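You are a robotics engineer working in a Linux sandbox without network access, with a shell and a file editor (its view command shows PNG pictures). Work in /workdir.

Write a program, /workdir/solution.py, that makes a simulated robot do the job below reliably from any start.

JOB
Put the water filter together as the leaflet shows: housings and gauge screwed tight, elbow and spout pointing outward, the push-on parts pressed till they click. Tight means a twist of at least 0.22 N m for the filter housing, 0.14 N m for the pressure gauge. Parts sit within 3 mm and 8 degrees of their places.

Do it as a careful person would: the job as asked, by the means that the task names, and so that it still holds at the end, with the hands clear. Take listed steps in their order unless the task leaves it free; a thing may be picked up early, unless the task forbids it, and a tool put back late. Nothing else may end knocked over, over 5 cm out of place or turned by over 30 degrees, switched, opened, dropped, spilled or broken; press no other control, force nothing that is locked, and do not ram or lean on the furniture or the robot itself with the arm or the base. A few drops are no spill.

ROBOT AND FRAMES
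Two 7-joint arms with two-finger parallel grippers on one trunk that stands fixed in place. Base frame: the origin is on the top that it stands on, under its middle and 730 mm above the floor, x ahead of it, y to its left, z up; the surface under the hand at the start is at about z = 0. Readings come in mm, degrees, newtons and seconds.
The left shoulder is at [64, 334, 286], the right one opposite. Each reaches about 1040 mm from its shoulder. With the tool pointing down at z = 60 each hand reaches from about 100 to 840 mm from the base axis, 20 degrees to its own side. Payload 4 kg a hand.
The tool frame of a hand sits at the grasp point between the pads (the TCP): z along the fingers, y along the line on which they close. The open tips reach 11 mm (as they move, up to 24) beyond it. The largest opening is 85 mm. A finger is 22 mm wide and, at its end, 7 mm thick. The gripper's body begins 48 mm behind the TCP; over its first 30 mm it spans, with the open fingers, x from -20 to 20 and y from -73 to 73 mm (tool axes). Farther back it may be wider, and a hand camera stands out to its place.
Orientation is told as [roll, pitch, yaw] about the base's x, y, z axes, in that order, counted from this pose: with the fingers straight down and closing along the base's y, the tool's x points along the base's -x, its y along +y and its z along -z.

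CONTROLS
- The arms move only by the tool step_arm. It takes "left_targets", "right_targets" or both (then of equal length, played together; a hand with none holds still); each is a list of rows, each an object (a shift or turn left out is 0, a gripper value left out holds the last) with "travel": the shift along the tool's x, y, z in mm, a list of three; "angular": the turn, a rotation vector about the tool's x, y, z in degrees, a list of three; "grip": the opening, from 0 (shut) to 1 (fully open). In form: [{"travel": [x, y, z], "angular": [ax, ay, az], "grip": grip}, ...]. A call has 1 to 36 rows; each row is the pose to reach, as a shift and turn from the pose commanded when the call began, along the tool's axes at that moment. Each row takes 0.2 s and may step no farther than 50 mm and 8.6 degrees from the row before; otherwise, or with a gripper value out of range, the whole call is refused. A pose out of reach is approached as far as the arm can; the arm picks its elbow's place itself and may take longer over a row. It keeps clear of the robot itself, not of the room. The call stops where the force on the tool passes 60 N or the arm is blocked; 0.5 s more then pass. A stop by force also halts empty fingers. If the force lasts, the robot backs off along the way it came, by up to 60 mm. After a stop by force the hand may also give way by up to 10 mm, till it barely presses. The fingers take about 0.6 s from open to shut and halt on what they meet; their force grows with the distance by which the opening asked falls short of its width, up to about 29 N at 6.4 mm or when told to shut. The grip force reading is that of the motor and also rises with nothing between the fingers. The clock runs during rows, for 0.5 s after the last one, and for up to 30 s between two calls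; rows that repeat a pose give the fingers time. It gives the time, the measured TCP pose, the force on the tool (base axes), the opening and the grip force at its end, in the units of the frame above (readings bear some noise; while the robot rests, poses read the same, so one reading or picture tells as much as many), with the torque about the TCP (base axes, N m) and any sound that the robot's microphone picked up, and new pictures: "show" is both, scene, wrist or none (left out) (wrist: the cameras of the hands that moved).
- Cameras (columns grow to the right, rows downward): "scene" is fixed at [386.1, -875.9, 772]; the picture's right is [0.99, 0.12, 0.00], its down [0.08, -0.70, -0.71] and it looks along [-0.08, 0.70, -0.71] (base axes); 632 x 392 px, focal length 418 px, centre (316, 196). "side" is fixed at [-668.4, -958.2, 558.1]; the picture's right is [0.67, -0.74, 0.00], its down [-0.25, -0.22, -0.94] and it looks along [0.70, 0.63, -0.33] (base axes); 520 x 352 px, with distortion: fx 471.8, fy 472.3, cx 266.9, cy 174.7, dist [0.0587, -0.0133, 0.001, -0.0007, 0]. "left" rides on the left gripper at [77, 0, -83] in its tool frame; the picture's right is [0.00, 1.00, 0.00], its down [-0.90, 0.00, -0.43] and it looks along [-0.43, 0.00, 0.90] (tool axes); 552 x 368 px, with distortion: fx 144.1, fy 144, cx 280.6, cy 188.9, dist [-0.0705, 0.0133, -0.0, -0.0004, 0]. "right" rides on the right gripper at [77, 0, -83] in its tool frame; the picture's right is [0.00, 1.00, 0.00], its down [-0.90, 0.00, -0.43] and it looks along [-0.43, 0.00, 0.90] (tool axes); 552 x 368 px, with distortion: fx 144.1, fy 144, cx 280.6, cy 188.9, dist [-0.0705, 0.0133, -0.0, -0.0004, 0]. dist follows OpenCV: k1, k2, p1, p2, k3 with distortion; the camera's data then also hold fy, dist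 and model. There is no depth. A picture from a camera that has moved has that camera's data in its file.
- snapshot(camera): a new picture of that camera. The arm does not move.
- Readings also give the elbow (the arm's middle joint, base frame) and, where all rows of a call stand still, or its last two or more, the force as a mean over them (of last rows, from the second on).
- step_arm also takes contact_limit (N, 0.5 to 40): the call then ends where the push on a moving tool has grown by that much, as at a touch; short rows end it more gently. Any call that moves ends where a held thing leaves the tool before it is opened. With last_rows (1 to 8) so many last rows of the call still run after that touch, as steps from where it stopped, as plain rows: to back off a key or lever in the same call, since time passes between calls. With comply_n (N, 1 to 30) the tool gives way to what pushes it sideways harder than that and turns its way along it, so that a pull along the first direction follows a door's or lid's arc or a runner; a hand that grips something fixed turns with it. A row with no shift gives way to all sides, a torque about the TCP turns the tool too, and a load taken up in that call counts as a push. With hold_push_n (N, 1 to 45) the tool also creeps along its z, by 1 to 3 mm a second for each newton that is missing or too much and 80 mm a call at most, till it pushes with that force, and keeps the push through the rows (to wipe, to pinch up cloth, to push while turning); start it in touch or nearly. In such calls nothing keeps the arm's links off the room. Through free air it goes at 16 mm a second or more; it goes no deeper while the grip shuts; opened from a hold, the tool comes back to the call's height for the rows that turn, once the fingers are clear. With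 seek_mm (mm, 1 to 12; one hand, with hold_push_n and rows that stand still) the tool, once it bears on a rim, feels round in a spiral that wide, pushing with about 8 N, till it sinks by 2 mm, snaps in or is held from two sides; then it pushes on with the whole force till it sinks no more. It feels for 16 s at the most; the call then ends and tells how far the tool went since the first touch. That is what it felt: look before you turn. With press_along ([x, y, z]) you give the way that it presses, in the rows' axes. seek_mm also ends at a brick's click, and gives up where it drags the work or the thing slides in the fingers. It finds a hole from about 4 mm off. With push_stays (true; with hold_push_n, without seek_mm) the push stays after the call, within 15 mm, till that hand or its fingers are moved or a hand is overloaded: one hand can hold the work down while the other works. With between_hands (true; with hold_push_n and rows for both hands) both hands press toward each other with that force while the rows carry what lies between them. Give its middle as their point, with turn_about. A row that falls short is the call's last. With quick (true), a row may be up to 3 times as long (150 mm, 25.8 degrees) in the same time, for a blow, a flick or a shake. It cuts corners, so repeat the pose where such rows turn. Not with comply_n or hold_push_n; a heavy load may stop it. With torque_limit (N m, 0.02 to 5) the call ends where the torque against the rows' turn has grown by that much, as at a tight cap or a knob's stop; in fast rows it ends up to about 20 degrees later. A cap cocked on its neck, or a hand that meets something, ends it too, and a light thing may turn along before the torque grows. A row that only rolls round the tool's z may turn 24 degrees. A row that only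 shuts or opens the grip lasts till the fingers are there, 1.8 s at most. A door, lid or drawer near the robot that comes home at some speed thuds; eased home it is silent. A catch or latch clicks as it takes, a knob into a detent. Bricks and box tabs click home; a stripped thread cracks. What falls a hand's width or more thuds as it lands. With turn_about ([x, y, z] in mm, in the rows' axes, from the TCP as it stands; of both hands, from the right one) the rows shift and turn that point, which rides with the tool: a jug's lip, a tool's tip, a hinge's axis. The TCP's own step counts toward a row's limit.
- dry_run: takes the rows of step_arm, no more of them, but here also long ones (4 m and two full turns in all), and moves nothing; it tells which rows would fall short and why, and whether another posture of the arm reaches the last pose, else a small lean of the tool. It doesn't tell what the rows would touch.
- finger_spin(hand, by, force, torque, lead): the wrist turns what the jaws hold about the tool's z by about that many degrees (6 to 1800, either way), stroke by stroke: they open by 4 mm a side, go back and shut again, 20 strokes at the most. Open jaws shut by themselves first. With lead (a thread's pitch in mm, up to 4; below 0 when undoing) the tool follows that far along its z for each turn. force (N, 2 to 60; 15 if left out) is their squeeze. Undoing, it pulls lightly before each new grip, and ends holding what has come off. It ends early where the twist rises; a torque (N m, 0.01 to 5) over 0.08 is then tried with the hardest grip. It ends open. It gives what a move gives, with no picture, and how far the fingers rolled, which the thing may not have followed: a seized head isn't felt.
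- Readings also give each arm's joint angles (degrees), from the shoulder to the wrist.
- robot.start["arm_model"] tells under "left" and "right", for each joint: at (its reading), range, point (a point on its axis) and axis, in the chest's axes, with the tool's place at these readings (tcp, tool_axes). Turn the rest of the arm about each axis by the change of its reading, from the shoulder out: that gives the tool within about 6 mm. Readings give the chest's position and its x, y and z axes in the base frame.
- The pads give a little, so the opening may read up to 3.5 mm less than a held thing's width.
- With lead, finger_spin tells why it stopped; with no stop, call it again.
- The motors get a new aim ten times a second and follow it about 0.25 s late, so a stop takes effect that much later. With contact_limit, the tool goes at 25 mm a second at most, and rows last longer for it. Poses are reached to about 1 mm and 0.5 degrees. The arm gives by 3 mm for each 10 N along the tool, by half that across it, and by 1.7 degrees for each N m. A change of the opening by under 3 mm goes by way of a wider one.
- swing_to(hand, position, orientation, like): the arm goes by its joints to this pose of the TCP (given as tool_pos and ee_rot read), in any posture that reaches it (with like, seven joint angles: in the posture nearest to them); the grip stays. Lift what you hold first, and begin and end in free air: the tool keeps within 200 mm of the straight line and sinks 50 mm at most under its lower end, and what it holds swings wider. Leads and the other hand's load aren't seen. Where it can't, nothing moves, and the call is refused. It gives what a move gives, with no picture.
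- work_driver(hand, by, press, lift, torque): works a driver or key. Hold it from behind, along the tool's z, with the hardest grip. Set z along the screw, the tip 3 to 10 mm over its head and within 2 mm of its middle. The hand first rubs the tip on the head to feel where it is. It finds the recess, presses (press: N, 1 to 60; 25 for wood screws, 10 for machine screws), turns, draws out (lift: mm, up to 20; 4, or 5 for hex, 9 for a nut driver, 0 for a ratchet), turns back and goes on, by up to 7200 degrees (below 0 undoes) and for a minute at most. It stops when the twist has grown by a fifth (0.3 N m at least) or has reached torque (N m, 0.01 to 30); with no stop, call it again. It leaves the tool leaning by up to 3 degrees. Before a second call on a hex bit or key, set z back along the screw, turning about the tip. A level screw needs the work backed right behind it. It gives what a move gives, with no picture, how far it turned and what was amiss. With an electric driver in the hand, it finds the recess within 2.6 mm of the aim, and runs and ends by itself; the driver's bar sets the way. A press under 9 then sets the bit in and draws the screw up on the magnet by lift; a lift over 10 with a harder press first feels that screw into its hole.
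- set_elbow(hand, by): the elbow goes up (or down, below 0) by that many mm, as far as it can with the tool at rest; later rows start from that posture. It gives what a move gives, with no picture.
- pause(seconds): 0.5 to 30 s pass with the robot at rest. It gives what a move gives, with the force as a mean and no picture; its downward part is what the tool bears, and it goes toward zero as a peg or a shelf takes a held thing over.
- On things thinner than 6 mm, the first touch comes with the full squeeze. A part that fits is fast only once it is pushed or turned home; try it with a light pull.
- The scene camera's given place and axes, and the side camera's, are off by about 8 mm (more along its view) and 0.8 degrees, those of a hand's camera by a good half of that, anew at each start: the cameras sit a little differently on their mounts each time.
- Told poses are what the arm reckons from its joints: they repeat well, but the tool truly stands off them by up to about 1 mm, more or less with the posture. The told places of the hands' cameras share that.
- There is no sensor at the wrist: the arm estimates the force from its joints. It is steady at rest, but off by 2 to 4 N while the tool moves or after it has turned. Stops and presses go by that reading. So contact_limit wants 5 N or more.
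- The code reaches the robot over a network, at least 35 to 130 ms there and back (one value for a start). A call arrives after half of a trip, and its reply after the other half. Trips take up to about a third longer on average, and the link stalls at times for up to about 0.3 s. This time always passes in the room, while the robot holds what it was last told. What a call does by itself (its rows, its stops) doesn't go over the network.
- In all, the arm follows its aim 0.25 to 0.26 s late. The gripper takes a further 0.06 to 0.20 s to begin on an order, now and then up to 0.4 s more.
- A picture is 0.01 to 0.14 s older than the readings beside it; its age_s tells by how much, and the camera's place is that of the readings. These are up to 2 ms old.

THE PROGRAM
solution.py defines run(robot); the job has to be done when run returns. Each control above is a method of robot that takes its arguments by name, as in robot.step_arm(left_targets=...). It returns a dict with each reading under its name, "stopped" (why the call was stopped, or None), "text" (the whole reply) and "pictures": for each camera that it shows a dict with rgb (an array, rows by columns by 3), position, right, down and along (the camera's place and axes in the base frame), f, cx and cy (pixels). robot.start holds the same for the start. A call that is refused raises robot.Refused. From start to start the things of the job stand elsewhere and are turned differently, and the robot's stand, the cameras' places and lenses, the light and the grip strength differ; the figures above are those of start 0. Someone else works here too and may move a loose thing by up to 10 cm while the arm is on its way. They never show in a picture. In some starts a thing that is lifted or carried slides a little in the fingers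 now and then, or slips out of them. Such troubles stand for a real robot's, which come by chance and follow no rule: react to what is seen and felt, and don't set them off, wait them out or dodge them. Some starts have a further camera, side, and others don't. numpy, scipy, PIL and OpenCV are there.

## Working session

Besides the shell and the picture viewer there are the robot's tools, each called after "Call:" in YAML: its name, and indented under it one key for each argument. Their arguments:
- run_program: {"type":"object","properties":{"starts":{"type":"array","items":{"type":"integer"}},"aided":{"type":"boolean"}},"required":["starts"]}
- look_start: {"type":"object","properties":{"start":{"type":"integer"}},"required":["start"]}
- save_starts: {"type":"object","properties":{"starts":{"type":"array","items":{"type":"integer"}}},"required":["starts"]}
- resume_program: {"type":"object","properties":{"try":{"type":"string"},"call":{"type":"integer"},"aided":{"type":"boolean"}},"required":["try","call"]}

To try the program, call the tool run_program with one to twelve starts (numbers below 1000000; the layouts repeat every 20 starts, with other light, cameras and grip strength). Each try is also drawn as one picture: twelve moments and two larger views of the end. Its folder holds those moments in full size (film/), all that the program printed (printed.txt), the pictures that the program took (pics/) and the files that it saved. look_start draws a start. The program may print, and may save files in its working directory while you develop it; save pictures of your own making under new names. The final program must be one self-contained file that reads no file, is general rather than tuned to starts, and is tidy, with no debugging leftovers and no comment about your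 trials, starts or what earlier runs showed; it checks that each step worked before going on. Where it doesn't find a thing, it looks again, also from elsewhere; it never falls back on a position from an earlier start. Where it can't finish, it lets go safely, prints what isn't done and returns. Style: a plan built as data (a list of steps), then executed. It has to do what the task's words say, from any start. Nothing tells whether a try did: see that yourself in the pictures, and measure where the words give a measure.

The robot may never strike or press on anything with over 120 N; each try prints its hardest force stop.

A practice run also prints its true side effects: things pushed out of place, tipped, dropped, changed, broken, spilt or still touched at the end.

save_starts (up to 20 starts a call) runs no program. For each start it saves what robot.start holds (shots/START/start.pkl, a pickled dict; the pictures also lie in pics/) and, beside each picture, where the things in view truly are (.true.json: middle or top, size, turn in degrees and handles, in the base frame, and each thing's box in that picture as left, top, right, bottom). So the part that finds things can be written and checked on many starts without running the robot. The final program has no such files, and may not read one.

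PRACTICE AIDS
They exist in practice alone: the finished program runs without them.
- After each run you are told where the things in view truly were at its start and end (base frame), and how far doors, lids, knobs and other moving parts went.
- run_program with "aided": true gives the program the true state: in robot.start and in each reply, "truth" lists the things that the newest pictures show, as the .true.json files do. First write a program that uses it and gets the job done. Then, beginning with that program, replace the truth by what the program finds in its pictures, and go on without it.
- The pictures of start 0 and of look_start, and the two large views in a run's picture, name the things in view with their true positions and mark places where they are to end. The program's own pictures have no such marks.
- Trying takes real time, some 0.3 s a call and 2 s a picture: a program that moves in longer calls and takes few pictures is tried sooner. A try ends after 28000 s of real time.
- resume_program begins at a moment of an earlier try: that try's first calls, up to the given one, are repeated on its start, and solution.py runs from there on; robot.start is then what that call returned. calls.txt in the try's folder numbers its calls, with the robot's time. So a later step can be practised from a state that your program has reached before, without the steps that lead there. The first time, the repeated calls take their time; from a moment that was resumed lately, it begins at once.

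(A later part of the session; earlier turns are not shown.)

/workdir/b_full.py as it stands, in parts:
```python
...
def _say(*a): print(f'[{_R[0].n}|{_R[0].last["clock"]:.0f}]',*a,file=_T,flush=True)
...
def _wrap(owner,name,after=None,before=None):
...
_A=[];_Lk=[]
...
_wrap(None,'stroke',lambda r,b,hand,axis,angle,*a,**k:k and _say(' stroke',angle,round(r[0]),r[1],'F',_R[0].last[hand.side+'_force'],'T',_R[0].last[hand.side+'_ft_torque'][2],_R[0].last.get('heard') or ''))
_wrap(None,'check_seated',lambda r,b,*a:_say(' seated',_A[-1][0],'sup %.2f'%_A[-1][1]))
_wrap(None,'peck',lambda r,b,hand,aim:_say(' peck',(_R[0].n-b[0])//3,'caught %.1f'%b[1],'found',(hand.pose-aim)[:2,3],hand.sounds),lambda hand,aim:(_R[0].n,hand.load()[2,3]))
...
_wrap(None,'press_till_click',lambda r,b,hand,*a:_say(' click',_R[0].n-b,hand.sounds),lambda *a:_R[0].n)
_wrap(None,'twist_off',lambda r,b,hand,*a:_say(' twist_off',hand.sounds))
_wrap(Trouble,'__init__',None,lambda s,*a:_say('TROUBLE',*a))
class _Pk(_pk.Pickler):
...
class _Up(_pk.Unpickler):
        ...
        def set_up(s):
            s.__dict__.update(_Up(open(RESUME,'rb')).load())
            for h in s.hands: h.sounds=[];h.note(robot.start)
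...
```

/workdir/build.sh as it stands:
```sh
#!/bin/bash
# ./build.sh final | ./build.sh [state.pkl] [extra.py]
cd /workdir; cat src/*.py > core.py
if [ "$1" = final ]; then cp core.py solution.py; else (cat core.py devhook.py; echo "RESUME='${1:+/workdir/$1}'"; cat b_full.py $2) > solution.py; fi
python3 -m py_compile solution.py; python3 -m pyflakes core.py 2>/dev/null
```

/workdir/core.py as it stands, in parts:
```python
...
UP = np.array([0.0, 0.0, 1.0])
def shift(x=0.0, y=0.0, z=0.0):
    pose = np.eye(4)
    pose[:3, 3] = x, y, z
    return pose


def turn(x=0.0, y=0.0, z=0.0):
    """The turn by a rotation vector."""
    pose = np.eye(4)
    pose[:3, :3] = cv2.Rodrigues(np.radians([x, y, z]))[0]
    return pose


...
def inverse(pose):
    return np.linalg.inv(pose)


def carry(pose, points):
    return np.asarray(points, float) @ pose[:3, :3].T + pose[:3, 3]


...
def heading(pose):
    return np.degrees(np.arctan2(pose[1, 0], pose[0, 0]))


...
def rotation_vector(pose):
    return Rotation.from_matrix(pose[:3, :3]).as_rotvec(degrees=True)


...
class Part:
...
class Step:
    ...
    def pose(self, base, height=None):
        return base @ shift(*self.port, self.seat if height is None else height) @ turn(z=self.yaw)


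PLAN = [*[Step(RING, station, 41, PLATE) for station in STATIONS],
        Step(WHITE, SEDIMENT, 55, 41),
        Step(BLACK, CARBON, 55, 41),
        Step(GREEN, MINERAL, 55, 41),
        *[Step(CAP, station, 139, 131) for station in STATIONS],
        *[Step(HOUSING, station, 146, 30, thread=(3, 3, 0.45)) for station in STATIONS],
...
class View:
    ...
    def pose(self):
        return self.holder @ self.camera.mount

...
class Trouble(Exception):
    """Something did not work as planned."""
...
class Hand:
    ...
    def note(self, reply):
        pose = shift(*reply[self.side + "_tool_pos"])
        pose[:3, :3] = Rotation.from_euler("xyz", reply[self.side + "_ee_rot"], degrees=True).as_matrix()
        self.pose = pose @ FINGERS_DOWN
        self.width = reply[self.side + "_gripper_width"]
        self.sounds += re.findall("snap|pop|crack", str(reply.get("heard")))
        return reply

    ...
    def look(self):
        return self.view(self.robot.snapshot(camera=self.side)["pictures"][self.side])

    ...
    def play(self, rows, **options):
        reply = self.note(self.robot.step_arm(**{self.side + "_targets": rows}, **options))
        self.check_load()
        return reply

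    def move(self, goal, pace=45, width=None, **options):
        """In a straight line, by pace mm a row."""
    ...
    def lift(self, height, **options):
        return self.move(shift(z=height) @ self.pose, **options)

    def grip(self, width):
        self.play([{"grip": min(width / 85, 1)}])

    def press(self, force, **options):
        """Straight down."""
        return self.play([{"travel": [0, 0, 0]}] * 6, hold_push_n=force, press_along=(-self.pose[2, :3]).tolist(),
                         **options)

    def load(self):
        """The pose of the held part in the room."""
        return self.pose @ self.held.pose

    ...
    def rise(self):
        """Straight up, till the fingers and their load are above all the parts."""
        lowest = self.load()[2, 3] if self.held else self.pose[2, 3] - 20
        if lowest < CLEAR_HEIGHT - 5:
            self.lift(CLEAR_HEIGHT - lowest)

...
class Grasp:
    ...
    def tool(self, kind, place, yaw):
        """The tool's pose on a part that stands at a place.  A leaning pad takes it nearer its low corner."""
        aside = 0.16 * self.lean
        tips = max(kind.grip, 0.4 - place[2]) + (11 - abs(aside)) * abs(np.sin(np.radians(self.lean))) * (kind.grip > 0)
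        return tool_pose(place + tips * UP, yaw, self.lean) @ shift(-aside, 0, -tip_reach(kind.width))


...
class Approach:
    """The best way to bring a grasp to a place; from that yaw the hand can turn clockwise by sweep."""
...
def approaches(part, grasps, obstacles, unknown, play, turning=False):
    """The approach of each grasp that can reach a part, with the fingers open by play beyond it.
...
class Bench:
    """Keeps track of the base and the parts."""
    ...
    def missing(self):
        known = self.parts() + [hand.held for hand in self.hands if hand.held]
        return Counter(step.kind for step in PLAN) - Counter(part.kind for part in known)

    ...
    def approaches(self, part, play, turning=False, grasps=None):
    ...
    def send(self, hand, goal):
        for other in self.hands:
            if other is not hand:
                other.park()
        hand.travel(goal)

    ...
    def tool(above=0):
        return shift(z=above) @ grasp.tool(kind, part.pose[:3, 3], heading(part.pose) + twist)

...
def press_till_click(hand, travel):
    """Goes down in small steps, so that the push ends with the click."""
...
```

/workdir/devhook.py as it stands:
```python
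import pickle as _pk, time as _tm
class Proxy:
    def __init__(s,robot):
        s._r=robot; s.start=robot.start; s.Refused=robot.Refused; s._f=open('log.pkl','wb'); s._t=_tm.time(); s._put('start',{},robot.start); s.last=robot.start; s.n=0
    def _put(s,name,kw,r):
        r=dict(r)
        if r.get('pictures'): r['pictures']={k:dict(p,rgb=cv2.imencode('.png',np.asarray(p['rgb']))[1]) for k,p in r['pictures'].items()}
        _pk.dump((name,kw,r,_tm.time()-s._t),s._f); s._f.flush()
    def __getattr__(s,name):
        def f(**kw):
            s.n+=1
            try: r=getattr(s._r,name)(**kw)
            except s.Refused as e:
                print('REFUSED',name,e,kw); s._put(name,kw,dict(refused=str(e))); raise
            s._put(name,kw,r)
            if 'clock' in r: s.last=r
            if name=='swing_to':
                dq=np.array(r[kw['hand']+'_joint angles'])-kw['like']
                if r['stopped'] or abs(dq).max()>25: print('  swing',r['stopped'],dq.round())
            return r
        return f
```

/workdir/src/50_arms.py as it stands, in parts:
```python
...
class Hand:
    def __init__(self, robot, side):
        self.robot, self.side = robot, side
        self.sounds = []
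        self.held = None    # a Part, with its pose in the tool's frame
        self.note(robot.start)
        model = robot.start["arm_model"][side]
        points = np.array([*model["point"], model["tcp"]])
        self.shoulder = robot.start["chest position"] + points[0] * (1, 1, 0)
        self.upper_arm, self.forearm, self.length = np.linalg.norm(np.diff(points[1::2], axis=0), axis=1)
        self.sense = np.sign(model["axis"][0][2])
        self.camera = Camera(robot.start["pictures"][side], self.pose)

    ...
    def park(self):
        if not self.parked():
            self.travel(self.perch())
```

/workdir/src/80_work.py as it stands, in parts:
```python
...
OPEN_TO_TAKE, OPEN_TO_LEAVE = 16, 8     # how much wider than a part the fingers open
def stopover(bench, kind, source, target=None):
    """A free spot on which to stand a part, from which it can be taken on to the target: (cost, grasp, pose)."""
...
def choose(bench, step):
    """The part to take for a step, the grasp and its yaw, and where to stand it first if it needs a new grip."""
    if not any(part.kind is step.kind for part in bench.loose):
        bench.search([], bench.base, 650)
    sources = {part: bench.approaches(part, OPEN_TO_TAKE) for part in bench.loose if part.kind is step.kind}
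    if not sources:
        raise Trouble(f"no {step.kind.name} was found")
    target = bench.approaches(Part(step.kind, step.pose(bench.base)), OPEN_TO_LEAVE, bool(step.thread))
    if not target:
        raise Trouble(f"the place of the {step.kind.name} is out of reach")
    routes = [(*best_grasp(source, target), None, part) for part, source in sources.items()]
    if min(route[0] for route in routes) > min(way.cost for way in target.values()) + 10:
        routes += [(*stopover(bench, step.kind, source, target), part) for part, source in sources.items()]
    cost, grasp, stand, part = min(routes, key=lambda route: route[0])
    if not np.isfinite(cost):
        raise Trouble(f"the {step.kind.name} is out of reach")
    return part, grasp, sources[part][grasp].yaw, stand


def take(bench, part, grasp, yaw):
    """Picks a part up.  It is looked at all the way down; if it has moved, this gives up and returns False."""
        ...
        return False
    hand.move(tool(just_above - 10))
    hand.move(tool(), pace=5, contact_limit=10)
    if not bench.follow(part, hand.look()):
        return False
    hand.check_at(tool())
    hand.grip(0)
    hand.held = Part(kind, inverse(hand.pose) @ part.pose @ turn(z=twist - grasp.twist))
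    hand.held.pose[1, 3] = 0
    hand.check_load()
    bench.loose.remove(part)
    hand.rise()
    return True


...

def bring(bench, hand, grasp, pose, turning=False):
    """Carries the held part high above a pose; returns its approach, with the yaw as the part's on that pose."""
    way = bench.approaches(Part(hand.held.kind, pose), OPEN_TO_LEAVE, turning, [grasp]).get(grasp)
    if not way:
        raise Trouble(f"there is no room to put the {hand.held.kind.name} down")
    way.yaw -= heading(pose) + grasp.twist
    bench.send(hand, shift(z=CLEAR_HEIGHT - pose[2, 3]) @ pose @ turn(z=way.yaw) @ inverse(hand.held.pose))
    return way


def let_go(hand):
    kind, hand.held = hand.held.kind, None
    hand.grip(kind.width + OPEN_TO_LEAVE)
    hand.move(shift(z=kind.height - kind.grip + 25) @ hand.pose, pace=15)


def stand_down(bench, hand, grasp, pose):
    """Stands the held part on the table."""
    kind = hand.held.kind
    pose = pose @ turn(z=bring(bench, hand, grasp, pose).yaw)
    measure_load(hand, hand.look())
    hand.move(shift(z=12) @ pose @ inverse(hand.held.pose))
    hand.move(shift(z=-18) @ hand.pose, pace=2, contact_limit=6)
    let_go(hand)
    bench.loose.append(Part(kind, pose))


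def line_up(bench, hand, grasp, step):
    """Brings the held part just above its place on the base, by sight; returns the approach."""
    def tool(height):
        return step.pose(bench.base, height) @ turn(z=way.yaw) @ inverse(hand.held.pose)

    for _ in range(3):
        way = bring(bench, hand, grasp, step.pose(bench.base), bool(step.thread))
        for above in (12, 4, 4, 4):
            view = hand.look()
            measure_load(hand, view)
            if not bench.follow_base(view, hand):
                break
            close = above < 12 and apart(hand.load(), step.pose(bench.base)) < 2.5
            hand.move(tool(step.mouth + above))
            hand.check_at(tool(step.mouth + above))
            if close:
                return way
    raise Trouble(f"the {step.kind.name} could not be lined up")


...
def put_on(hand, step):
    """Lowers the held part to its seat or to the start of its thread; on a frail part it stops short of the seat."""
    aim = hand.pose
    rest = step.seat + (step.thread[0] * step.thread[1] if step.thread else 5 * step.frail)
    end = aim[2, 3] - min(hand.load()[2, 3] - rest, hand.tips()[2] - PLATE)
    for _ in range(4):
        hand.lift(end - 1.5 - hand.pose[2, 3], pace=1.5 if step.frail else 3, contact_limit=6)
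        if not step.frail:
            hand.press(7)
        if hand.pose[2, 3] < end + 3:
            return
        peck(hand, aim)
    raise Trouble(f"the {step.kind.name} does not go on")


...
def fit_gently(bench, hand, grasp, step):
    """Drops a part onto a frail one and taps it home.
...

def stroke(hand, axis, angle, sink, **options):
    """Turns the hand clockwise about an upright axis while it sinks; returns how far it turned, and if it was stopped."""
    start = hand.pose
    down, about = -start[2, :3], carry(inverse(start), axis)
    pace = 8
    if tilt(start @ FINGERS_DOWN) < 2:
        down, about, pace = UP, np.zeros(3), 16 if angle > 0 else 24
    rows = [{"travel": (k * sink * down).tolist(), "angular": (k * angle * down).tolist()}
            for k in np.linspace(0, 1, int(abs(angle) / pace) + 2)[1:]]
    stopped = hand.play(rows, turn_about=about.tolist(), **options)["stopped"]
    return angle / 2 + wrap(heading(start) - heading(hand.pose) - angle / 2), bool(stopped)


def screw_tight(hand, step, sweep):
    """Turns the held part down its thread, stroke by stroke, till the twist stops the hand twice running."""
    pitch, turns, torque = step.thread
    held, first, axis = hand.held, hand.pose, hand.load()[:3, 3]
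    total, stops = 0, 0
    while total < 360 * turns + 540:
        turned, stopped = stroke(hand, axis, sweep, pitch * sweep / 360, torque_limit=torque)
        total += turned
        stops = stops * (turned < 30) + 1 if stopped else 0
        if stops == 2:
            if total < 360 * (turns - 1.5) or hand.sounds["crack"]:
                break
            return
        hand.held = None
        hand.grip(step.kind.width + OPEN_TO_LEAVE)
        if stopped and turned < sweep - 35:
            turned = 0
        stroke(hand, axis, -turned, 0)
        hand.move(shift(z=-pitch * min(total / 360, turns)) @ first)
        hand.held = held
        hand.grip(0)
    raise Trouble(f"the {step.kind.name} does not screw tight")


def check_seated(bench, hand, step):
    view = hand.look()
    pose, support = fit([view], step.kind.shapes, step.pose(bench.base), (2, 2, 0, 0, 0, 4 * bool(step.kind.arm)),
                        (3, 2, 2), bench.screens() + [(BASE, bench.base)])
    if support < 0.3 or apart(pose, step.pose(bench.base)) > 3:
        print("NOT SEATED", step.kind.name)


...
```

```bash
cd /workdir && cat > x_knob.py <<'E'
import dataclasses as _dc
_po=put_on;_n=[0]
def put_on(hand,step):
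    _n[0]+=1
    if _n[0]<=4:
        _po(hand,_dc.replace(step,frail=False))
        if 'pop' not in hand.sounds: hand.move(hand.pose@shift(y=2));hand.move(hand.pose@shift(y=-2));hand.press(7)
    else:
        hand.move(shift(*[(1.5,0),(-1,1.5),(0,-2),(0,0),(0,0)][_n[0]-5])@hand.pose);_po(hand,step)
_tap=tap
def tap(hand,top):
    _tap(hand,top)
    if _n[0]<7: hand.sounds.append('x')
def twist_off(hand):
    def rep(n,r): _say('  ',n,hand.load()[:3,3],r[hand.side+'_force'],r.get('heard') or '')
    z=hand.pose[2,3]
    while hand.pose[2,3]<z+2.5: rep('up',hand.lift(1.5))
    start=hand.pose
    if _n[0]%2:
        for k in range(4): rep('side',hand.move(hand.pose@shift(y=2)))
        rep('back',hand.move(hand.pose@shift(y=-8)))
    else:
        P=hand.held.pose@shift(z=-17);P=shift(*P[:3,3])
        for k in range(4): rep('tilt',hand.move(hand.pose@P@turn(x=4)@inverse(P)))
        rep('back',hand.move(start))
    rep('up',hand.lift(15,pace=3));hand.look()
_pe=peck
def peck(hand,aim):
    if _n[0]<=4 and hand.load()[2,3]<55.5: raise Trouble('valve hangs on')
    _pe(hand,aim)
del PLAN[18:]
E
./build.sh runs/010_start40/state_657.pkl x_knob.py
```

```text
(no output)
```

Call:
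resume_program:
  try: "010_start40"
  call: 657

```text
start 40: the program ran to its end; ended at 1662 s after 373 calls; force stops 0; side effects: wf knob is still touched; picture: runs/019_start40/film.png
truly, at the start (base frame, mm): filter base middle [283.0, -129.0, 28.0], turned -90.0 degrees; sealing ring middle [210.0, 235.0, 19.0], turned 89.0 degrees; white cartridge middle [369.0, 322.0, 49.0], turned 127.0 degrees; centering cap middle [125.0, 163.0, 8.0], turned 114.0 degrees; sealing ring middle [209.0, 155.0, 19.0], turned 89.0 degrees; black cartridge middle [385.0, 141.0, 49.0], turned 9.0 degrees; centering cap middle [294.0, 266.0, 8.0], turned -4.0 degrees; sealing ring middle [208.0, 75.0, 19.0], turned 89.0 degrees; green cartridge middle [361.0, 72.0, 49.0], turned -62.0 degrees; centering cap middle [289.0, 63.0, 8.0], turned 12.0 degrees; inlet screen middle [434.0, -252.0, 12.0], turned 129.0 degrees; spout collar middle [351.0, -431.0, 4.0], turned 11.0 degrees; filter housing middle [507.0, -293.0, 62.0], turned -7.0 degrees; filter housing middle [554.0, -408.0, 62.0], turned 14.0 degrees; filter housing middle [128.0, -529.0, 62.0], turned -110.0 degrees; inlet elbow middle [183.0, -391.0, 20.0], turned -178.0 degrees
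truly, at the end (base frame, mm): filter base middle [283.0, -129.0, 28.0], turned -90.0 degrees; white cartridge middle [312.0, -44.0, 90.0], turned 65.0 degrees; black cartridge middle [313.0, -129.0, 90.0], turned -11.0 degrees; green cartridge middle [313.0, -214.0, 90.0], turned -92.0 degrees; inlet screen middle [237.0, -12.0, 38.0], turned 140.0 degrees; spout collar middle [237.0, -245.0, 30.0], turned -3.0 degrees; filter housing middle [313.0, -214.0, 92.0], turned 132.0 degrees; filter housing middle [313.0, -129.0, 92.0], turned 167.0 degrees; filter housing middle [312.0, -44.0, 92.0], turned 110.0 degrees; inlet elbow middle [183.0, -391.0, 20.0], turned -178.0 degrees; pressure gauge middle [236.0, -69.0, 43.0], turned 36.0 degrees; month marker middle [237.0, -129.0, 33.0], turned -84.0 degrees; flow knob middle [203.0, 534.0, 460.0], turned 13.0 degrees; filter spout middle [82.0, 5.0, 70.0], turned -93.0 degrees
Stopped: the valve knob finds no way on
real 680
```

```bash
cd /workdir && cat runs/019_start40/trace.txt | grep -v -e follow -e load -e base
```

```text
[1|1286] STEP 17 valve knob real 1
[1|1286] CHOOSE 17 valve knob [154.9 -52.3   0.    0. ] left lean -8 tw 0 yaw -40 via None
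[24|1323]  press 7  [ 237.4 -188.    46.1] -> [ 237.3 -188.1   46.1]  
[24|1323]  on [ 237.3 -188.1   46.1] ['snap', 'pop']
[25|1324]    up [ 237.3 -188.2   46.1] [1.1, -0.8, 4.2] 
[26|1325]    up [ 237.2 -187.9   46.2] [1.0, -1.2, 1.4] 
[27|1326]    up [ 237.1 -187.7   46.6] [1.1, -0.9, -0.5] 
[28|1327]    up [ 237.2 -187.7   48.5] [1.5, -1.0, -1.3] 
[29|1328]    up [ 237.  -187.7   50.5] [1.2, -1.1, -1.1] 
[30|1328]    side [ 237.  -188.5   50.5] [3.5, 1.5, 0.2] 
[31|1329]    side [ 237.  -188.8   50.3] [2.8, 5.0, 1.1] 
[32|1330]    side [ 236.7 -189.    49.9] [3.9, 7.2, 2.2] 
[33|1331]    side [ 236.6 -189.    49.7] [4.1, 8.4, 1.3] 
[34|1332]    back [ 236.8 -188.3   50.2] [1.8, -0.2, -0.7] 
[35|1334]    up [ 236.9 -187.8   65.1] [-0.1, -2.0, -1.1] 
[48|1344]  click 10 ['snap', 'pop']
[56|1353]  press 7  [ 237.1 -188.3   46.2] -> [ 237.1 -188.4   46.1]  
[56|1353]  on [ 237.1 -188.4   46.1] []
[59|1356]  press 7  [ 237.1 -188.5   46.1] -> [ 237.1 -188.5   46. ]  
[75|1371]  click 12 []
[79|1376]    up [ 237.1 -188.    47.4] [0.4, 0.3, 1.5] 
[80|1377]    up [ 236.8 -188.    49.7] [0.4, -0.3, -0.2] 
[81|1378]    tilt [ 237.1 -189.3   49.8] [0.9, 0.2, 0.2] 
[82|1379]    tilt [ 236.5 -190.1   49.9] [0.2, 0.7, 0.6] 
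[83|1380]    tilt [ 235.6 -190.7   49.6] [0.5, 0.2, 1.1] 
[84|1380]    tilt [ 235.7 -191.7   49.5] [1.7, 1.4, 2.0] 
[85|1382]    back [ 237.  -188.3   48.6] [1.9, 0.7, 0.1] 
[86|1383]    up [ 236.  -188.9   63.7] [-0.2, -0.6, -0.4] 
[99|1393]  click 10 ['x']
[107|1402]  press 7  [ 237.4 -187.5   46.4] -> [ 237.4 -187.6   46.3]  
[107|1402]  on [ 237.4 -187.6   46.3] []
[110|1406]  press 7  [ 237.4 -188.    46.3] -> [ 237.4 -188.1   46.3]  
[126|1421]  click 12 []
[130|1426]    up [ 237.2 -187.6   47.3] [-0.8, 0.0, -1.3] 
[131|1427]    up [ 237.2 -187.6   49.5] [-0.3, -0.8, -1.6] 
[132|1428]    side [ 236.9 -188.4   48.8] [0.0, 3.0, -1.1] 
[133|1428]    side [ 236.9 -188.6   48.6] [0.6, 5.1, 0.0] 
[134|1429]    side [ 236.8 -188.8   48.6] [0.7, 8.5, 0.3] 
[135|1430]    side [ 236.9 -188.9   48.4] [1.3, 9.0, 0.5] 
[136|1431]    back [ 236.9 -188.2   49. ] [0.1, 0.3, -1.5] 
[137|1433]    up [ 237.  -188.7   64.5] [0.1, -0.7, -2.0] 
[150|1443]  click 10 ['x']
[158|1452]  press 7  [ 237.3 -188.3   46.7] -> [ 237.6 -188.2   45.6]  
[158|1452]  on [ 237.6 -188.2   45.6] []
[161|1455]  press 7  [ 237.5 -188.3   45.6] -> [ 237.6 -188.3   45.6]  
[177|1470]  click 12 []
[181|1475]    up [ 237.1 -188.3   47.6] [0.6, 0.4, -0.2] 
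[182|1476]    up [ 237.3 -188.1   48.4] [0.4, 0.3, -0.7] 
[183|1477]    up [ 237.3 -188.3   50.5] [0.1, -0.1, 0.1] 
[184|1478]    tilt [ 236.8 -189.3   50.6] [0.9, -1.4, -0.5] 
[185|1478]    tilt [ 236.8 -190.1   50.5] [0.5, 0.6, 0.5] 
[186|1479]    tilt [ 236.3 -191.1   50. ] [0.7, 2.5, 1.2] 
[187|1480]    tilt [ 236.1 -191.9   50.2] [0.9, 3.4, 2.6] 
[188|1481]    back [ 237.3 -188.4   49.5] [1.4, 2.3, -2.3] 
[189|1483]    up [ 236.8 -189.5   65.3] [0.4, 0.4, -0.2] 
[202|1493]  click 10 ['x']
[210|1501]  on [ 237.8 -187.6   49.2] []
[226|1516]  click 12 []
[230|1522]    up [ 237.6 -187.5   47. ] [1.6, 1.3, -1.3] 
[231|1522]    up [ 237.6 -187.4   49.1] [1.5, 0.4, -2.2] 
[232|1523]    side [ 237.8 -188.6   48.7] [2.0, 3.0, -2.1] 
[233|1524]    side [ 237.6 -188.8   48.5] [2.3, 6.4, -0.3] 
[234|1525]    side [ 237.6 -188.8   48.3] [3.1, 7.2, -1.3] 
[235|1526]    side [ 237.4 -189.1   48.3] [3.7, 9.8, 0.5] 
[236|1526]    back [ 237.3 -188.1   48.9] [2.6, 0.6, -2.1] 
[237|1528]    up [ 237.7 -187.6   64.1] [1.4, 0.6, -1.2] 
[250|1538]  click 10 ['x']
[369|1653] TROUBLE the valve knob finds no way on
```

```bash
cd /workdir && cat > x_knob.py <<'E'
import dataclasses as _dc
_po=put_on
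def put_on(hand,step):
    def rep(n,r): _say('  ',n,hand.load()[:3,3],r[hand.side+'_force'],r[hand.side+'_ft_torque'],r.get('heard') or '')
    _po(hand,_dc.replace(step,frail=False))
    if 'pop' not in hand.sounds: hand.move(hand.pose@shift(y=2));hand.move(hand.pose@shift(y=-2));hand.press(7)
    hand.press(1)
    start=hand.pose;L=hand.load();P=shift(*(L[:3,3]-16*UP))@turn(z=heading(start))
    def about(T): return P@T@inverse(P)@start
    for name,T,T2 in (('twist',turn(z=12),turn(z=16)),('tilt',turn(x=13),turn(x=20)),('twist',turn(z=-12),turn(z=-12)),('both',turn(x=-10)@turn(z=10),turn(x=-16)@turn(z=14))):
        hand.sounds.clear()
        rep(name,hand.move(about(T)))
        for k in range(3):
            rep('up',hand.move(shift(z=2)@P@turn(*rotation_vector(T2@inverse(T))/3)@inverse(P)@hand.pose))
        rep('back',hand.move(shift(z=6)@start))
        rep('up',hand.lift(12,pace=3));hand.look()
        if 'pop' in hand.sounds:
            hand.move(shift(z=19)@start@shift(y=8));hand.move(shift(z=13)@start@shift(y=8));press_till_click(hand,9)
        hand.move(shift(z=16)@start);hand.move(shift(z=13)@start)
        rep('down',hand.move(shift(z=-1)@start,pace=3));hand.press(7);hand.press(1)
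    raise SystemExit
E
./build.sh runs/010_start40/state_657.pkl x_knob.py
```

```text
(no output)
```

Call:
resume_program:
  try: "010_start40"
  call: 657

```text
start 40: the program ran to its end; ended at 1377 s after 73 calls; force stops 0; side effects: wf knob is still touched; picture: runs/020_start40/film.png
truly, at the start (base frame, mm): filter base middle [283.0, -129.0, 28.0], turned -90.0 degrees; sealing ring middle [210.0, 235.0, 19.0], turned 89.0 degrees; white cartridge middle [369.0, 322.0, 49.0], turned 127.0 degrees; centering cap middle [125.0, 163.0, 8.0], turned 114.0 degrees; sealing ring middle [209.0, 155.0, 19.0], turned 89.0 degrees; black cartridge middle [385.0, 141.0, 49.0], turned 9.0 degrees; centering cap middle [294.0, 266.0, 8.0], turned -4.0 degrees; sealing ring middle [208.0, 75.0, 19.0], turned 89.0 degrees; green cartridge middle [361.0, 72.0, 49.0], turned -62.0 degrees; centering cap middle [289.0, 63.0, 8.0], turned 12.0 degrees; inlet screen middle [434.0, -252.0, 12.0], turned 129.0 degrees; spout collar middle [351.0, -431.0, 4.0], turned 11.0 degrees; filter housing middle [507.0, -293.0, 62.0], turned -7.0 degrees; filter housing middle [554.0, -408.0, 62.0], turned 14.0 degrees; filter housing middle [128.0, -529.0, 62.0], turned -110.0 degrees; inlet elbow middle [183.0, -391.0, 20.0], turned -178.0 degrees
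truly, at the end (base frame, mm): filter base middle [283.0, -129.0, 28.0], turned -90.0 degrees; white cartridge middle [312.0, -44.0, 90.0], turned 65.0 degrees; black cartridge middle [313.0, -129.0, 90.0], turned -11.0 degrees; green cartridge middle [313.0, -214.0, 90.0], turned -92.0 degrees; inlet screen middle [237.0, -12.0, 38.0], turned 140.0 degrees; spout collar middle [237.0, -245.0, 30.0], turned -3.0 degrees; filter housing middle [313.0, -214.0, 92.0], turned 132.0 degrees; filter housing middle [313.0, -129.0, 92.0], turned 167.0 degrees; filter housing middle [312.0, -44.0, 92.0], turned 109.0 degrees; inlet elbow middle [183.0, -391.0, 20.0], turned -178.0 degrees; pressure gauge middle [236.0, -69.0, 43.0], turned 36.0 degrees; month marker middle [237.0, -129.0, 33.0], turned -84.0 degrees; valve core middle [237.0, -187.0, 42.0], turned -4.0 degrees; flow knob middle [237.0, -187.0, 55.0], turned -64.0 degrees; filter spout middle [82.0, 5.0, 70.0], turned -93.0 degrees; ring board middle [210.0, 189.0, 12.0], turned -91.0 degrees
```

```bash
cd /workdir && cat runs/020_start40/trace.txt | grep -v -e follow -e load -e base
```

```text
[1|1286] STEP 17 valve knob real 1
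[1|1286] CHOOSE 17 valve knob [154.9 -52.3   0.    0. ] left lean -8 tw 0 yaw -40 via None
[24|1322]  press 7  [ 237.  -187.3   46.2] -> [ 237.  -187.6   46.2]  
[24|1322]  on [ 237.  -187.6   46.2] ['snap', 'pop']
[25|1324]  press 1  [ 237.  -187.6   46.2] -> [ 236.9 -187.4   46.3]  
[26|1325]    twist [ 237.  -187.6   46.4] [2.4, -2.8, 0.4] [0.27, -0.15, 0.09] 
[27|1326]    up [ 236.8 -187.6   46.6] [2.8, -2.7, -1.8] [0.2, -0.12, -0.02] 
[28|1327]    up [ 236.8 -187.5   48.9] [1.7, -1.9, -2.0] [0.31, -0.17, -0.01] 
[29|1328]    up [ 236.8 -187.3   51.3] [1.1, -1.8, -1.4] [0.36, 0.08, 0.04] 
[30|1329]    back [ 237.2 -187.5   52.6] [2.4, -0.6, -0.8] [0.29, -0.02, -0.02] 
[31|1330]    up [ 236.8 -187.3   65.4] [1.6, -1.6, -1.3] [0.43, -0.04, 0.01] 
[35|1334]    down [ 236.9 -187.5   47.1] [0.0, -0.8, 3.4] [0.39, -0.22, 0.06] 
[36|1336]  press 7  [ 236.9 -187.5   47.1] -> [ 237.1 -187.8   46. ]  
[37|1338]  press 1  [ 237.1 -187.8   46. ] -> [ 237.1 -187.7   46.1]  
[38|1338]    tilt [ 236.  -190.6   47.6] [0.4, -0.5, 4.0] [0.19, 0.1, 0.16] 
[39|1339]    up [ 235.5 -191.    47.8] [0.2, -1.7, 0.8] [0.22, -0.13, 0.02] 
[40|1340]    up [ 234.8 -191.5   48.4] [-0.1, -1.5, -1.3] [0.08, -0.28, 0.11] 
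[41|1341]    up [ 234.7 -192.8   51.1] [0.5, -0.5, -1.9] [0.11, -0.08, -0.01] 
[42|1342]    back [ 237.2 -187.2   53.1] [0.5, 0.0, -0.6] [0.14, -0.08, -0.09] 
[43|1344]    up [ 237.  -187.    64.7] [1.0, -2.1, -1.4] [0.52, -0.09, -0.03] 
[47|1347]    down [ 237.  -188.    47.3] [0.1, -0.9, 3.3] [0.46, -0.28, -0.09] 
[48|1349]  press 7  [ 237.  -188.    47.3] -> [ 237.1 -188.    46.3]  
[49|1351]  press 1  [ 237.1 -188.    46.3] -> [ 236.8 -187.1   46.3]  
[50|1352]    twist [ 237.1 -187.6   46.3] [1.8, -1.8, 0.4] [0.4, 0.02, 0.02] 
[51|1353]    up [ 237.2 -187.5   46.3] [1.7, -2.4, -1.9] [0.44, 0.04, 0.06] 
[52|1354]    up [ 237.2 -187.5   49.3] [0.9, -1.4, -1.1] [0.28, -0.02, -0.2] 
[53|1354]    up [ 237.2 -187.4   51.5] [0.9, -1.6, -1.2] [0.37, 0.06, -0.06] 
[54|1355]    back [ 237.2 -187.7   52.9] [1.3, -0.6, 0.2] [0.5, -0.06, -0.04] 
[55|1357]    up [ 236.6 -187.2   64.4] [0.4, -1.6, -1.1] [0.34, -0.2, -0.08] 
[59|1360]    down [ 237.1 -187.5   47.3] [0.9, 0.5, 4.5] [0.28, 0.13, 0.02] 
[60|1362]  press 7  [ 237.1 -187.5   47.3] -> [ 237.1 -187.7   46.1]  
[61|1364]  press 1  [ 237.1 -187.7   46.1] -> [ 237.1 -187.6   46.4]  
[62|1365]    both [ 236.4 -186.4   46.5] [0.6, -4.0, 0.4] [0.21, -0.17, -0.36] 
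[63|1366]    up [ 237.  -185.7   47.6] [-0.3, -4.2, -0.4] [0.19, -0.06, -0.18] 
[64|1367]    up [ 237.4 -185.    49.7] [0.3, -4.9, -1.0] [0.1, -0.01, -0.18] 
[65|1368]    up [ 237.7 -184.1   52.6] [1.1, -5.1, -0.9] [0.29, -0.17, -0.1] 
[66|1369]    back [ 236.5 -187.4   52.2] [-1.6, -4.1, 1.0] [0.36, -0.12, 0.06] 
[67|1370]    up [ 237.2 -185.8   63.3] [0.5, -1.7, -1.3] [0.37, 0.04, -0.01] 
[71|1374]    down [ 236.7 -187.5   47.4] [-0.1, 0.1, 3.9] [0.27, -0.14, 0.16] 
[72|1376]  press 7  [ 236.7 -187.5   47.4] -> [ 237.  -187.7   46.1]  
[73|1377]  press 1  [ 237.  -187.7   46.1] -> [ 237.  -187.5   46.4]  
```

```bash
cd /workdir && cat > x_gauge.py <<'E'
def carry_out(bench,step):
    st,hand=PLAN[15],bench.hands[0]
    def rep(n,r): _say('  ',n,round(heading(hand.pose),1),r[hand.side+'_force'],r[hand.side+'_ft_torque'],r[hand.side+'_gripper_force'],r.get('heard') or '',(r['stopped'] or '')[:90],[l for l in r['text'].split('\n') if 'roll' in l or 'twist' in l])
    part=Part(st.kind,st.pose(bench.base));ways=bench.approaches(part,10,True)
    g=min((g for g in ways if g.hand is hand),key=lambda g:ways[g].cost+abs(g.lean));T=g.tool(st.kind,part.pose[:3,3],ways[g].yaw)
    _say(g.lean,ways[g])
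    bench.send(hand,shift(z=150)@T);hand.move(shift(z=35)@T,width=st.kind.width+10)
    hand.move(T,pace=5,contact_limit=8);T=hand.pose;rep('grip',hand.play([{"grip":0}]))
    for k in range(6): rep('turn',hand.play([{"angular":[0,0,1]}]*3))
    for lim in (.2,.3,.4,.55,.7,1.):
        hand.grip(44);hand.move(T);hand.grip(0)
        rep(f'lim{lim}',hand.play([{"angular":[0,0,4*k]} for k in range(1,10)],torque_limit=lim))
    hand.grip(44);hand.move(T@turn(z=20))
    for t in (.2,.4,.6,.8,1.1,1.5):
        rep(f'spin{t}',hand.note(hand.robot.finger_spin(hand=hand.side,by=10,torque=t,lead=1.5)));hand.move(T@turn(z=20))
    hand.rise()
    raise SystemExit
E
./build.sh runs/010_start40/state_657.pkl x_gauge.py
```

```text
(no output)
```

Call:
resume_program:
  try: "010_start40"
  call: 657

```text
start 40: the program ran to its end; ended at 1398 s after 56 calls; force stops 0; side effects: none; picture: runs/021_start40/film.png
truly, at the start (base frame, mm): filter base middle [283.0, -129.0, 28.0], turned -90.0 degrees; sealing ring middle [210.0, 235.0, 19.0], turned 89.0 degrees; white cartridge middle [369.0, 322.0, 49.0], turned 127.0 degrees; centering cap middle [125.0, 163.0, 8.0], turned 114.0 degrees; sealing ring middle [209.0, 155.0, 19.0], turned 89.0 degrees; black cartridge middle [385.0, 141.0, 49.0], turned 9.0 degrees; centering cap middle [294.0, 266.0, 8.0], turned -4.0 degrees; sealing ring middle [208.0, 75.0, 19.0], turned 89.0 degrees; green cartridge middle [361.0, 72.0, 49.0], turned -62.0 degrees; centering cap middle [289.0, 63.0, 8.0], turned 12.0 degrees; inlet screen middle [434.0, -252.0, 12.0], turned 129.0 degrees; spout collar middle [351.0, -431.0, 4.0], turned 11.0 degrees; filter housing middle [507.0, -293.0, 62.0],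 turned -7.0 degrees; filter housing middle [554.0, -408.0, 62.0], turned 14.0 degrees; filter housing middle [128.0, -529.0, 62.0], turned -110.0 degrees; inlet elbow middle [183.0, -391.0, 20.0], turned -178.0 degrees
truly, at the end (base frame, mm): filter base middle [283.0, -129.0, 28.0], turned -90.0 degrees; white cartridge middle [312.0, -44.0, 90.0], turned 65.0 degrees; black cartridge middle [313.0, -129.0, 90.0], turned -10.0 degrees; green cartridge middle [313.0, -214.0, 90.0], turned -92.0 degrees; spout collar middle [237.0, -246.0, 30.0], turned -3.0 degrees; filter housing middle [313.0, -214.0, 92.0], turned 132.0 degrees; filter housing middle [313.0, -129.0, 92.0], turned 167.0 degrees; filter housing middle [312.0, -44.0, 92.0], turned 110.0 degrees; inlet elbow middle [183.0, -391.0, 20.0], turned -178.0 degrees; pressure gauge middle [236.0, -69.0, 43.0], turned 34.0 degrees; month marker middle [237.0, -129.0, 33.0], turned -84.0 degrees; valve core middle [237.0, -187.0, 42.0], turned 2.0 degrees; flow knob middle [154.0, -52.0, 9.0], turned -83.0 degrees; filter spout middle [82.0, 5.0, 70.0], turned -93.0 degrees; ring board middle [210.0, 189.0, 12.0], turned -91.0 degrees; filter leaflet middle [586.0, 197.0, 133.0], turned -98.0 degrees
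```

```bash
cd /workdir && cat runs/021_start40/trace.txt | cut -c1-330
```

```text
[1|1286] -8 Approach(cost=np.float64(9.432133148893485), yaw=np.float64(-329.79234345256395), sweep=60)
[11|1310]    grip 30.2 [0.0, -3.2, 0.6] [-0.01, -0.09, -0.04] 24.2   []
[12|1312]    turn 29.4 [0.6, -3.5, 0.5] [0.03, 0.14, 0.15] 23.9   []
[13|1313]    turn 28.7 [1.8, -2.1, 0.7] [0.08, 0.04, 0.22] 23.8   []
[14|1314]    turn 27.5 [1.9, -2.2, 1.1] [0.23, 0.06, 0.26] 23.3   []
[15|1315]    turn 26.4 [1.6, -2.2, 0.7] [-0.02, -0.02, 0.31] 23.1   []
[16|1316]    turn 25.8 [1.5, -2.2, 0.4] [0.07, -0.14, 0.16] 23.6   []
[17|1318]    turn 24.8 [1.8, -2.7, -0.4] [0.01, -0.29, 0.27] 23.7   []
[21|1322]    lim0.2 24.2 [1.4, -0.6, -0.7] [0.03, -0.2, -0.18] 24.3  stopped in row 3 (left hand): the torque grew by the amount asked; the commanded pose is n []
[25|1327]    lim0.3 24.5 [1.4, -2.8, -1.3] [0.07, 0.17, -0.2] 23.8  stopped in row 3 (left hand): the torque grew by the amount asked; the commanded pose is n []
[29|1332]    lim0.4 22.8 [-1.3, -1.3, 1.4] [0.07, -0.24, -0.11] 23.8  stopped in row 3 (left hand): the torque grew by the amount asked; the commanded pose is n []
[33|1339]    lim0.55 -4.9 [1.1, -0.6, 1.4] [-0.04, 0.34, 0.0] 23.9  stopped in row 9 (left hand): the torque grew by the amount asked; the commanded pose is n []
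[37|1345]    lim0.7 17.3 [1.0, -0.9, 1.6] [0.06, -0.16, -0.23] 23.8  stopped in row 4 (left hand): the torque grew by the amount asked; the commanded pose is n []
[41|1352]    lim1.0 -5.1 [3.3, -4.1, 1.7] [-0.39, 0.11, 0.44] 23.4   []
[44|1367]    spin0.2 6.2 [0.5, 1.0, 1.6] [-0.35, 0.12, -0.02] 0.0  the twist at the wrist rose to the torque asked for ['fingers rolled: 0.0', 'stopped: the twist at the wrist rose to the torque asked for']
[46|1372]    spin0.4 -0.0 [0.5, -1.0, 2.2] [-0.04, -0.06, -0.14] 0.2   ['fingers rolled: 10.0']
[48|1378]    spin0.6 0.2 [1.0, -0.1, 0.8] [-0.24, 0.02, 0.08] 0.1   ['fingers rolled: 10.0']
[50|1384]    spin0.8 0.0 [-0.4, -0.1, 0.5] [-0.23, -0.25, -0.1] 0.0   ['fingers rolled: 10.0']
[52|1390]    spin1.1 -0.1 [0.5, -0.2, 1.0] [-0.25, -0.05, 0.01] 0.0   ['fingers rolled: 10.0']
[54|1396]    spin1.5 0.1 [0.7, 0.0, 0.9] [-0.22, -0.1, 0.0] 0.0   ['fingers rolled: 10.0']
```

```bash
cd /workdir && python3 - <<'E'
p='src/80_work.py';s=open(p).read()
a=s.index('def twist_off');b=s.index('def stroke')
s=s[:a]+'''def fit_gently(bench, hand, step):
    """Drops a part onto a frail one and taps it home.

    A frail part that has unlatched does not latch again under its load, so that is lifted off and used to press it.
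    """
    held = hand.held
    for _ in range(6):
        line_up(bench, hand, step)
        put_on(hand, step)
        seated = shift(z=step.seat - hand.load()[2, 3]) @ hand.pose
        if not hand.sounds:
            let_go(hand)
        if not hand.sounds:
            tap(hand, carry(seated @ held.pose, step.kind.height * UP))
        if "snap" in hand.sounds:
            if "pop" in hand.sounds:
                print("VALVE LOOSE")
            return
        if not hand.held:
            hand.move(shift(z=25) @ seated, width=step.kind.width + OPEN_TO_LEAVE)
            hand.move(seated, pace=5)
            hand.held = held
            hand.grip(0)
        hand.lift(step.mouth + 6 - hand.load()[2, 3], pace=3)
        for height in (step.mouth + 6, step.mouth + 2):
            hand.move(shift(z=height - step.seat) @ seated @ shift(y=8))
        press_till_click(hand, 9)
    raise Trouble(f"the {step.kind.name} does not click home")


def click_home(hand, step):
    for force in (12, 20):
        if hand.sounds[-1:] != ["snap"]:
            hand.press(force)
    if hand.sounds[-1:] != ["snap"]:
        raise Trouble(f"the {step.kind.name} does not click home")
    top = carry(hand.load(), step.kind.height * UP)
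    let_go(hand)
    for _ in range(3):
        if "pop" in hand.sounds:
            hand.sounds.clear()
            tap(hand, top)


'''+s[b:]
a=s.index('def carry_out')
s=s[:a]+'''def fetch(bench, step):
    """Takes a part for a step, with a new grip on the way if need be; returns the hand that has it."""
    for _ in range(8):
        part, grasp, yaw, stand = choose(bench, step)
        if take(bench, part, grasp, yaw):
            if stand is None:
                return grasp.hand
            stand_down(bench, grasp.hand, stand)
    raise Trouble(f"the {step.kind.name} could not be picked up")


def fit_part(bench, hand, step):
    if step.frail:
        fit_gently(bench, hand, step)
        return
    way = line_up(bench, hand, step)
    put_on(hand, step)
    if step.clicks:
        click_home(hand, step)
        return
    if step.thread:
        screw_tight(hand, step, way.sweep)
    else:
        hand.press(3)
    let_go(hand)


def back_off(bench):
    """Lifts the hands clear and stands what they hold on the table."""
    for hand in bench.hands:
        if hand.held:
            hand.lift(20, pace=3)
            hand.rise()
            _, _, pose = stopover(bench, hand.held.kind, {hand.grasp: Approach(0, 0)})
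            stand_down(bench, hand, pose)
        hand.rise()


def carry_out(bench, step):
    for attempts_left in reversed(range(3)):
        try:
            hand = fetch(bench, step)
            fit_part(bench, hand, step)
            check_seated(bench, hand, step)
            return
        except (Trouble, bench.robot.Refused):
            back_off(bench)
            if not attempts_left:
                raise


def run(robot):
    bench = Bench(robot)
    try:
        bench.set_up()
        for step in PLAN[len(bench.done):]:
            carry_out(bench, step)
            bench.done.append(step)
    except (Trouble, robot.Refused) as trouble:
        print("Stopped:", trouble)
    for hand in bench.hands:
        hand.park()
'''
s=s.replace("def bring(bench, hand, grasp, pose, turning=False):","def bring(bench, hand, pose, turning=False):")
s=s.replace("turning, [grasp]).get(grasp)","turning, [hand.grasp]).get(hand.grasp)").replace("way.yaw -= heading(pose) + grasp.twist","way.yaw -= heading(pose) + hand.grasp.twist")
s=s.replace("def stand_down(bench, hand, grasp, pose)","def stand_down(bench, hand, pose)").replace("bring(bench, hand, grasp, ","bring(bench, hand, ")
s=s.replace("def line_up(bench, hand, grasp, step)","def line_up(bench, hand, step)")
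s=s.replace("    aim = hand.pose\n    rest","    hand.sounds.clear()\n    aim = hand.pose\n    rest")
s=s.replace("    hand.held.pose[1, 3] = 0\n","    hand.held.pose[1, 3] = 0\n    hand.grasp = grasp\n")
s=s.replace('''    if not any(part.kind is step.kind for part in bench.loose):
        bench.search''','''    if bench.missing()[step.kind]:
        bench.search''')
s=s.replace('''    raise Trouble(f"the {step.kind.name} does not screw tight")''','''    print("NOT TIGHT", step.kind.name, total)''')
open(p,'w').write(s)
p='src/50_arms.py';s=open(p).read()
s=s.replace("        self.note(robot.start)\n","        self.grasp = None\n        self.note(robot.start)\n")
open(p,'w').write(s)
s=open('b_full.py').read()
s=s.replace("""_wrap(None,'twist_off',lambda r,b,hand,*a:_say(' twist_off',hand.sounds))\n""","""_wrap(None,'back_off',None,lambda bench:[bench.robot.snapshot(camera=c) for c in ('left','right','scene')])\n""")
s=s.replace("_say(' seated',_A[-1][0],'sup %.2f'%_A[-1][1])","_say(' seated',_A[-1][0],'sup %.2f'%_A[-1][1],a[1].sounds)")
open('b_full.py','w').write(s)
E
./build.sh
```

```text
(no output)
```

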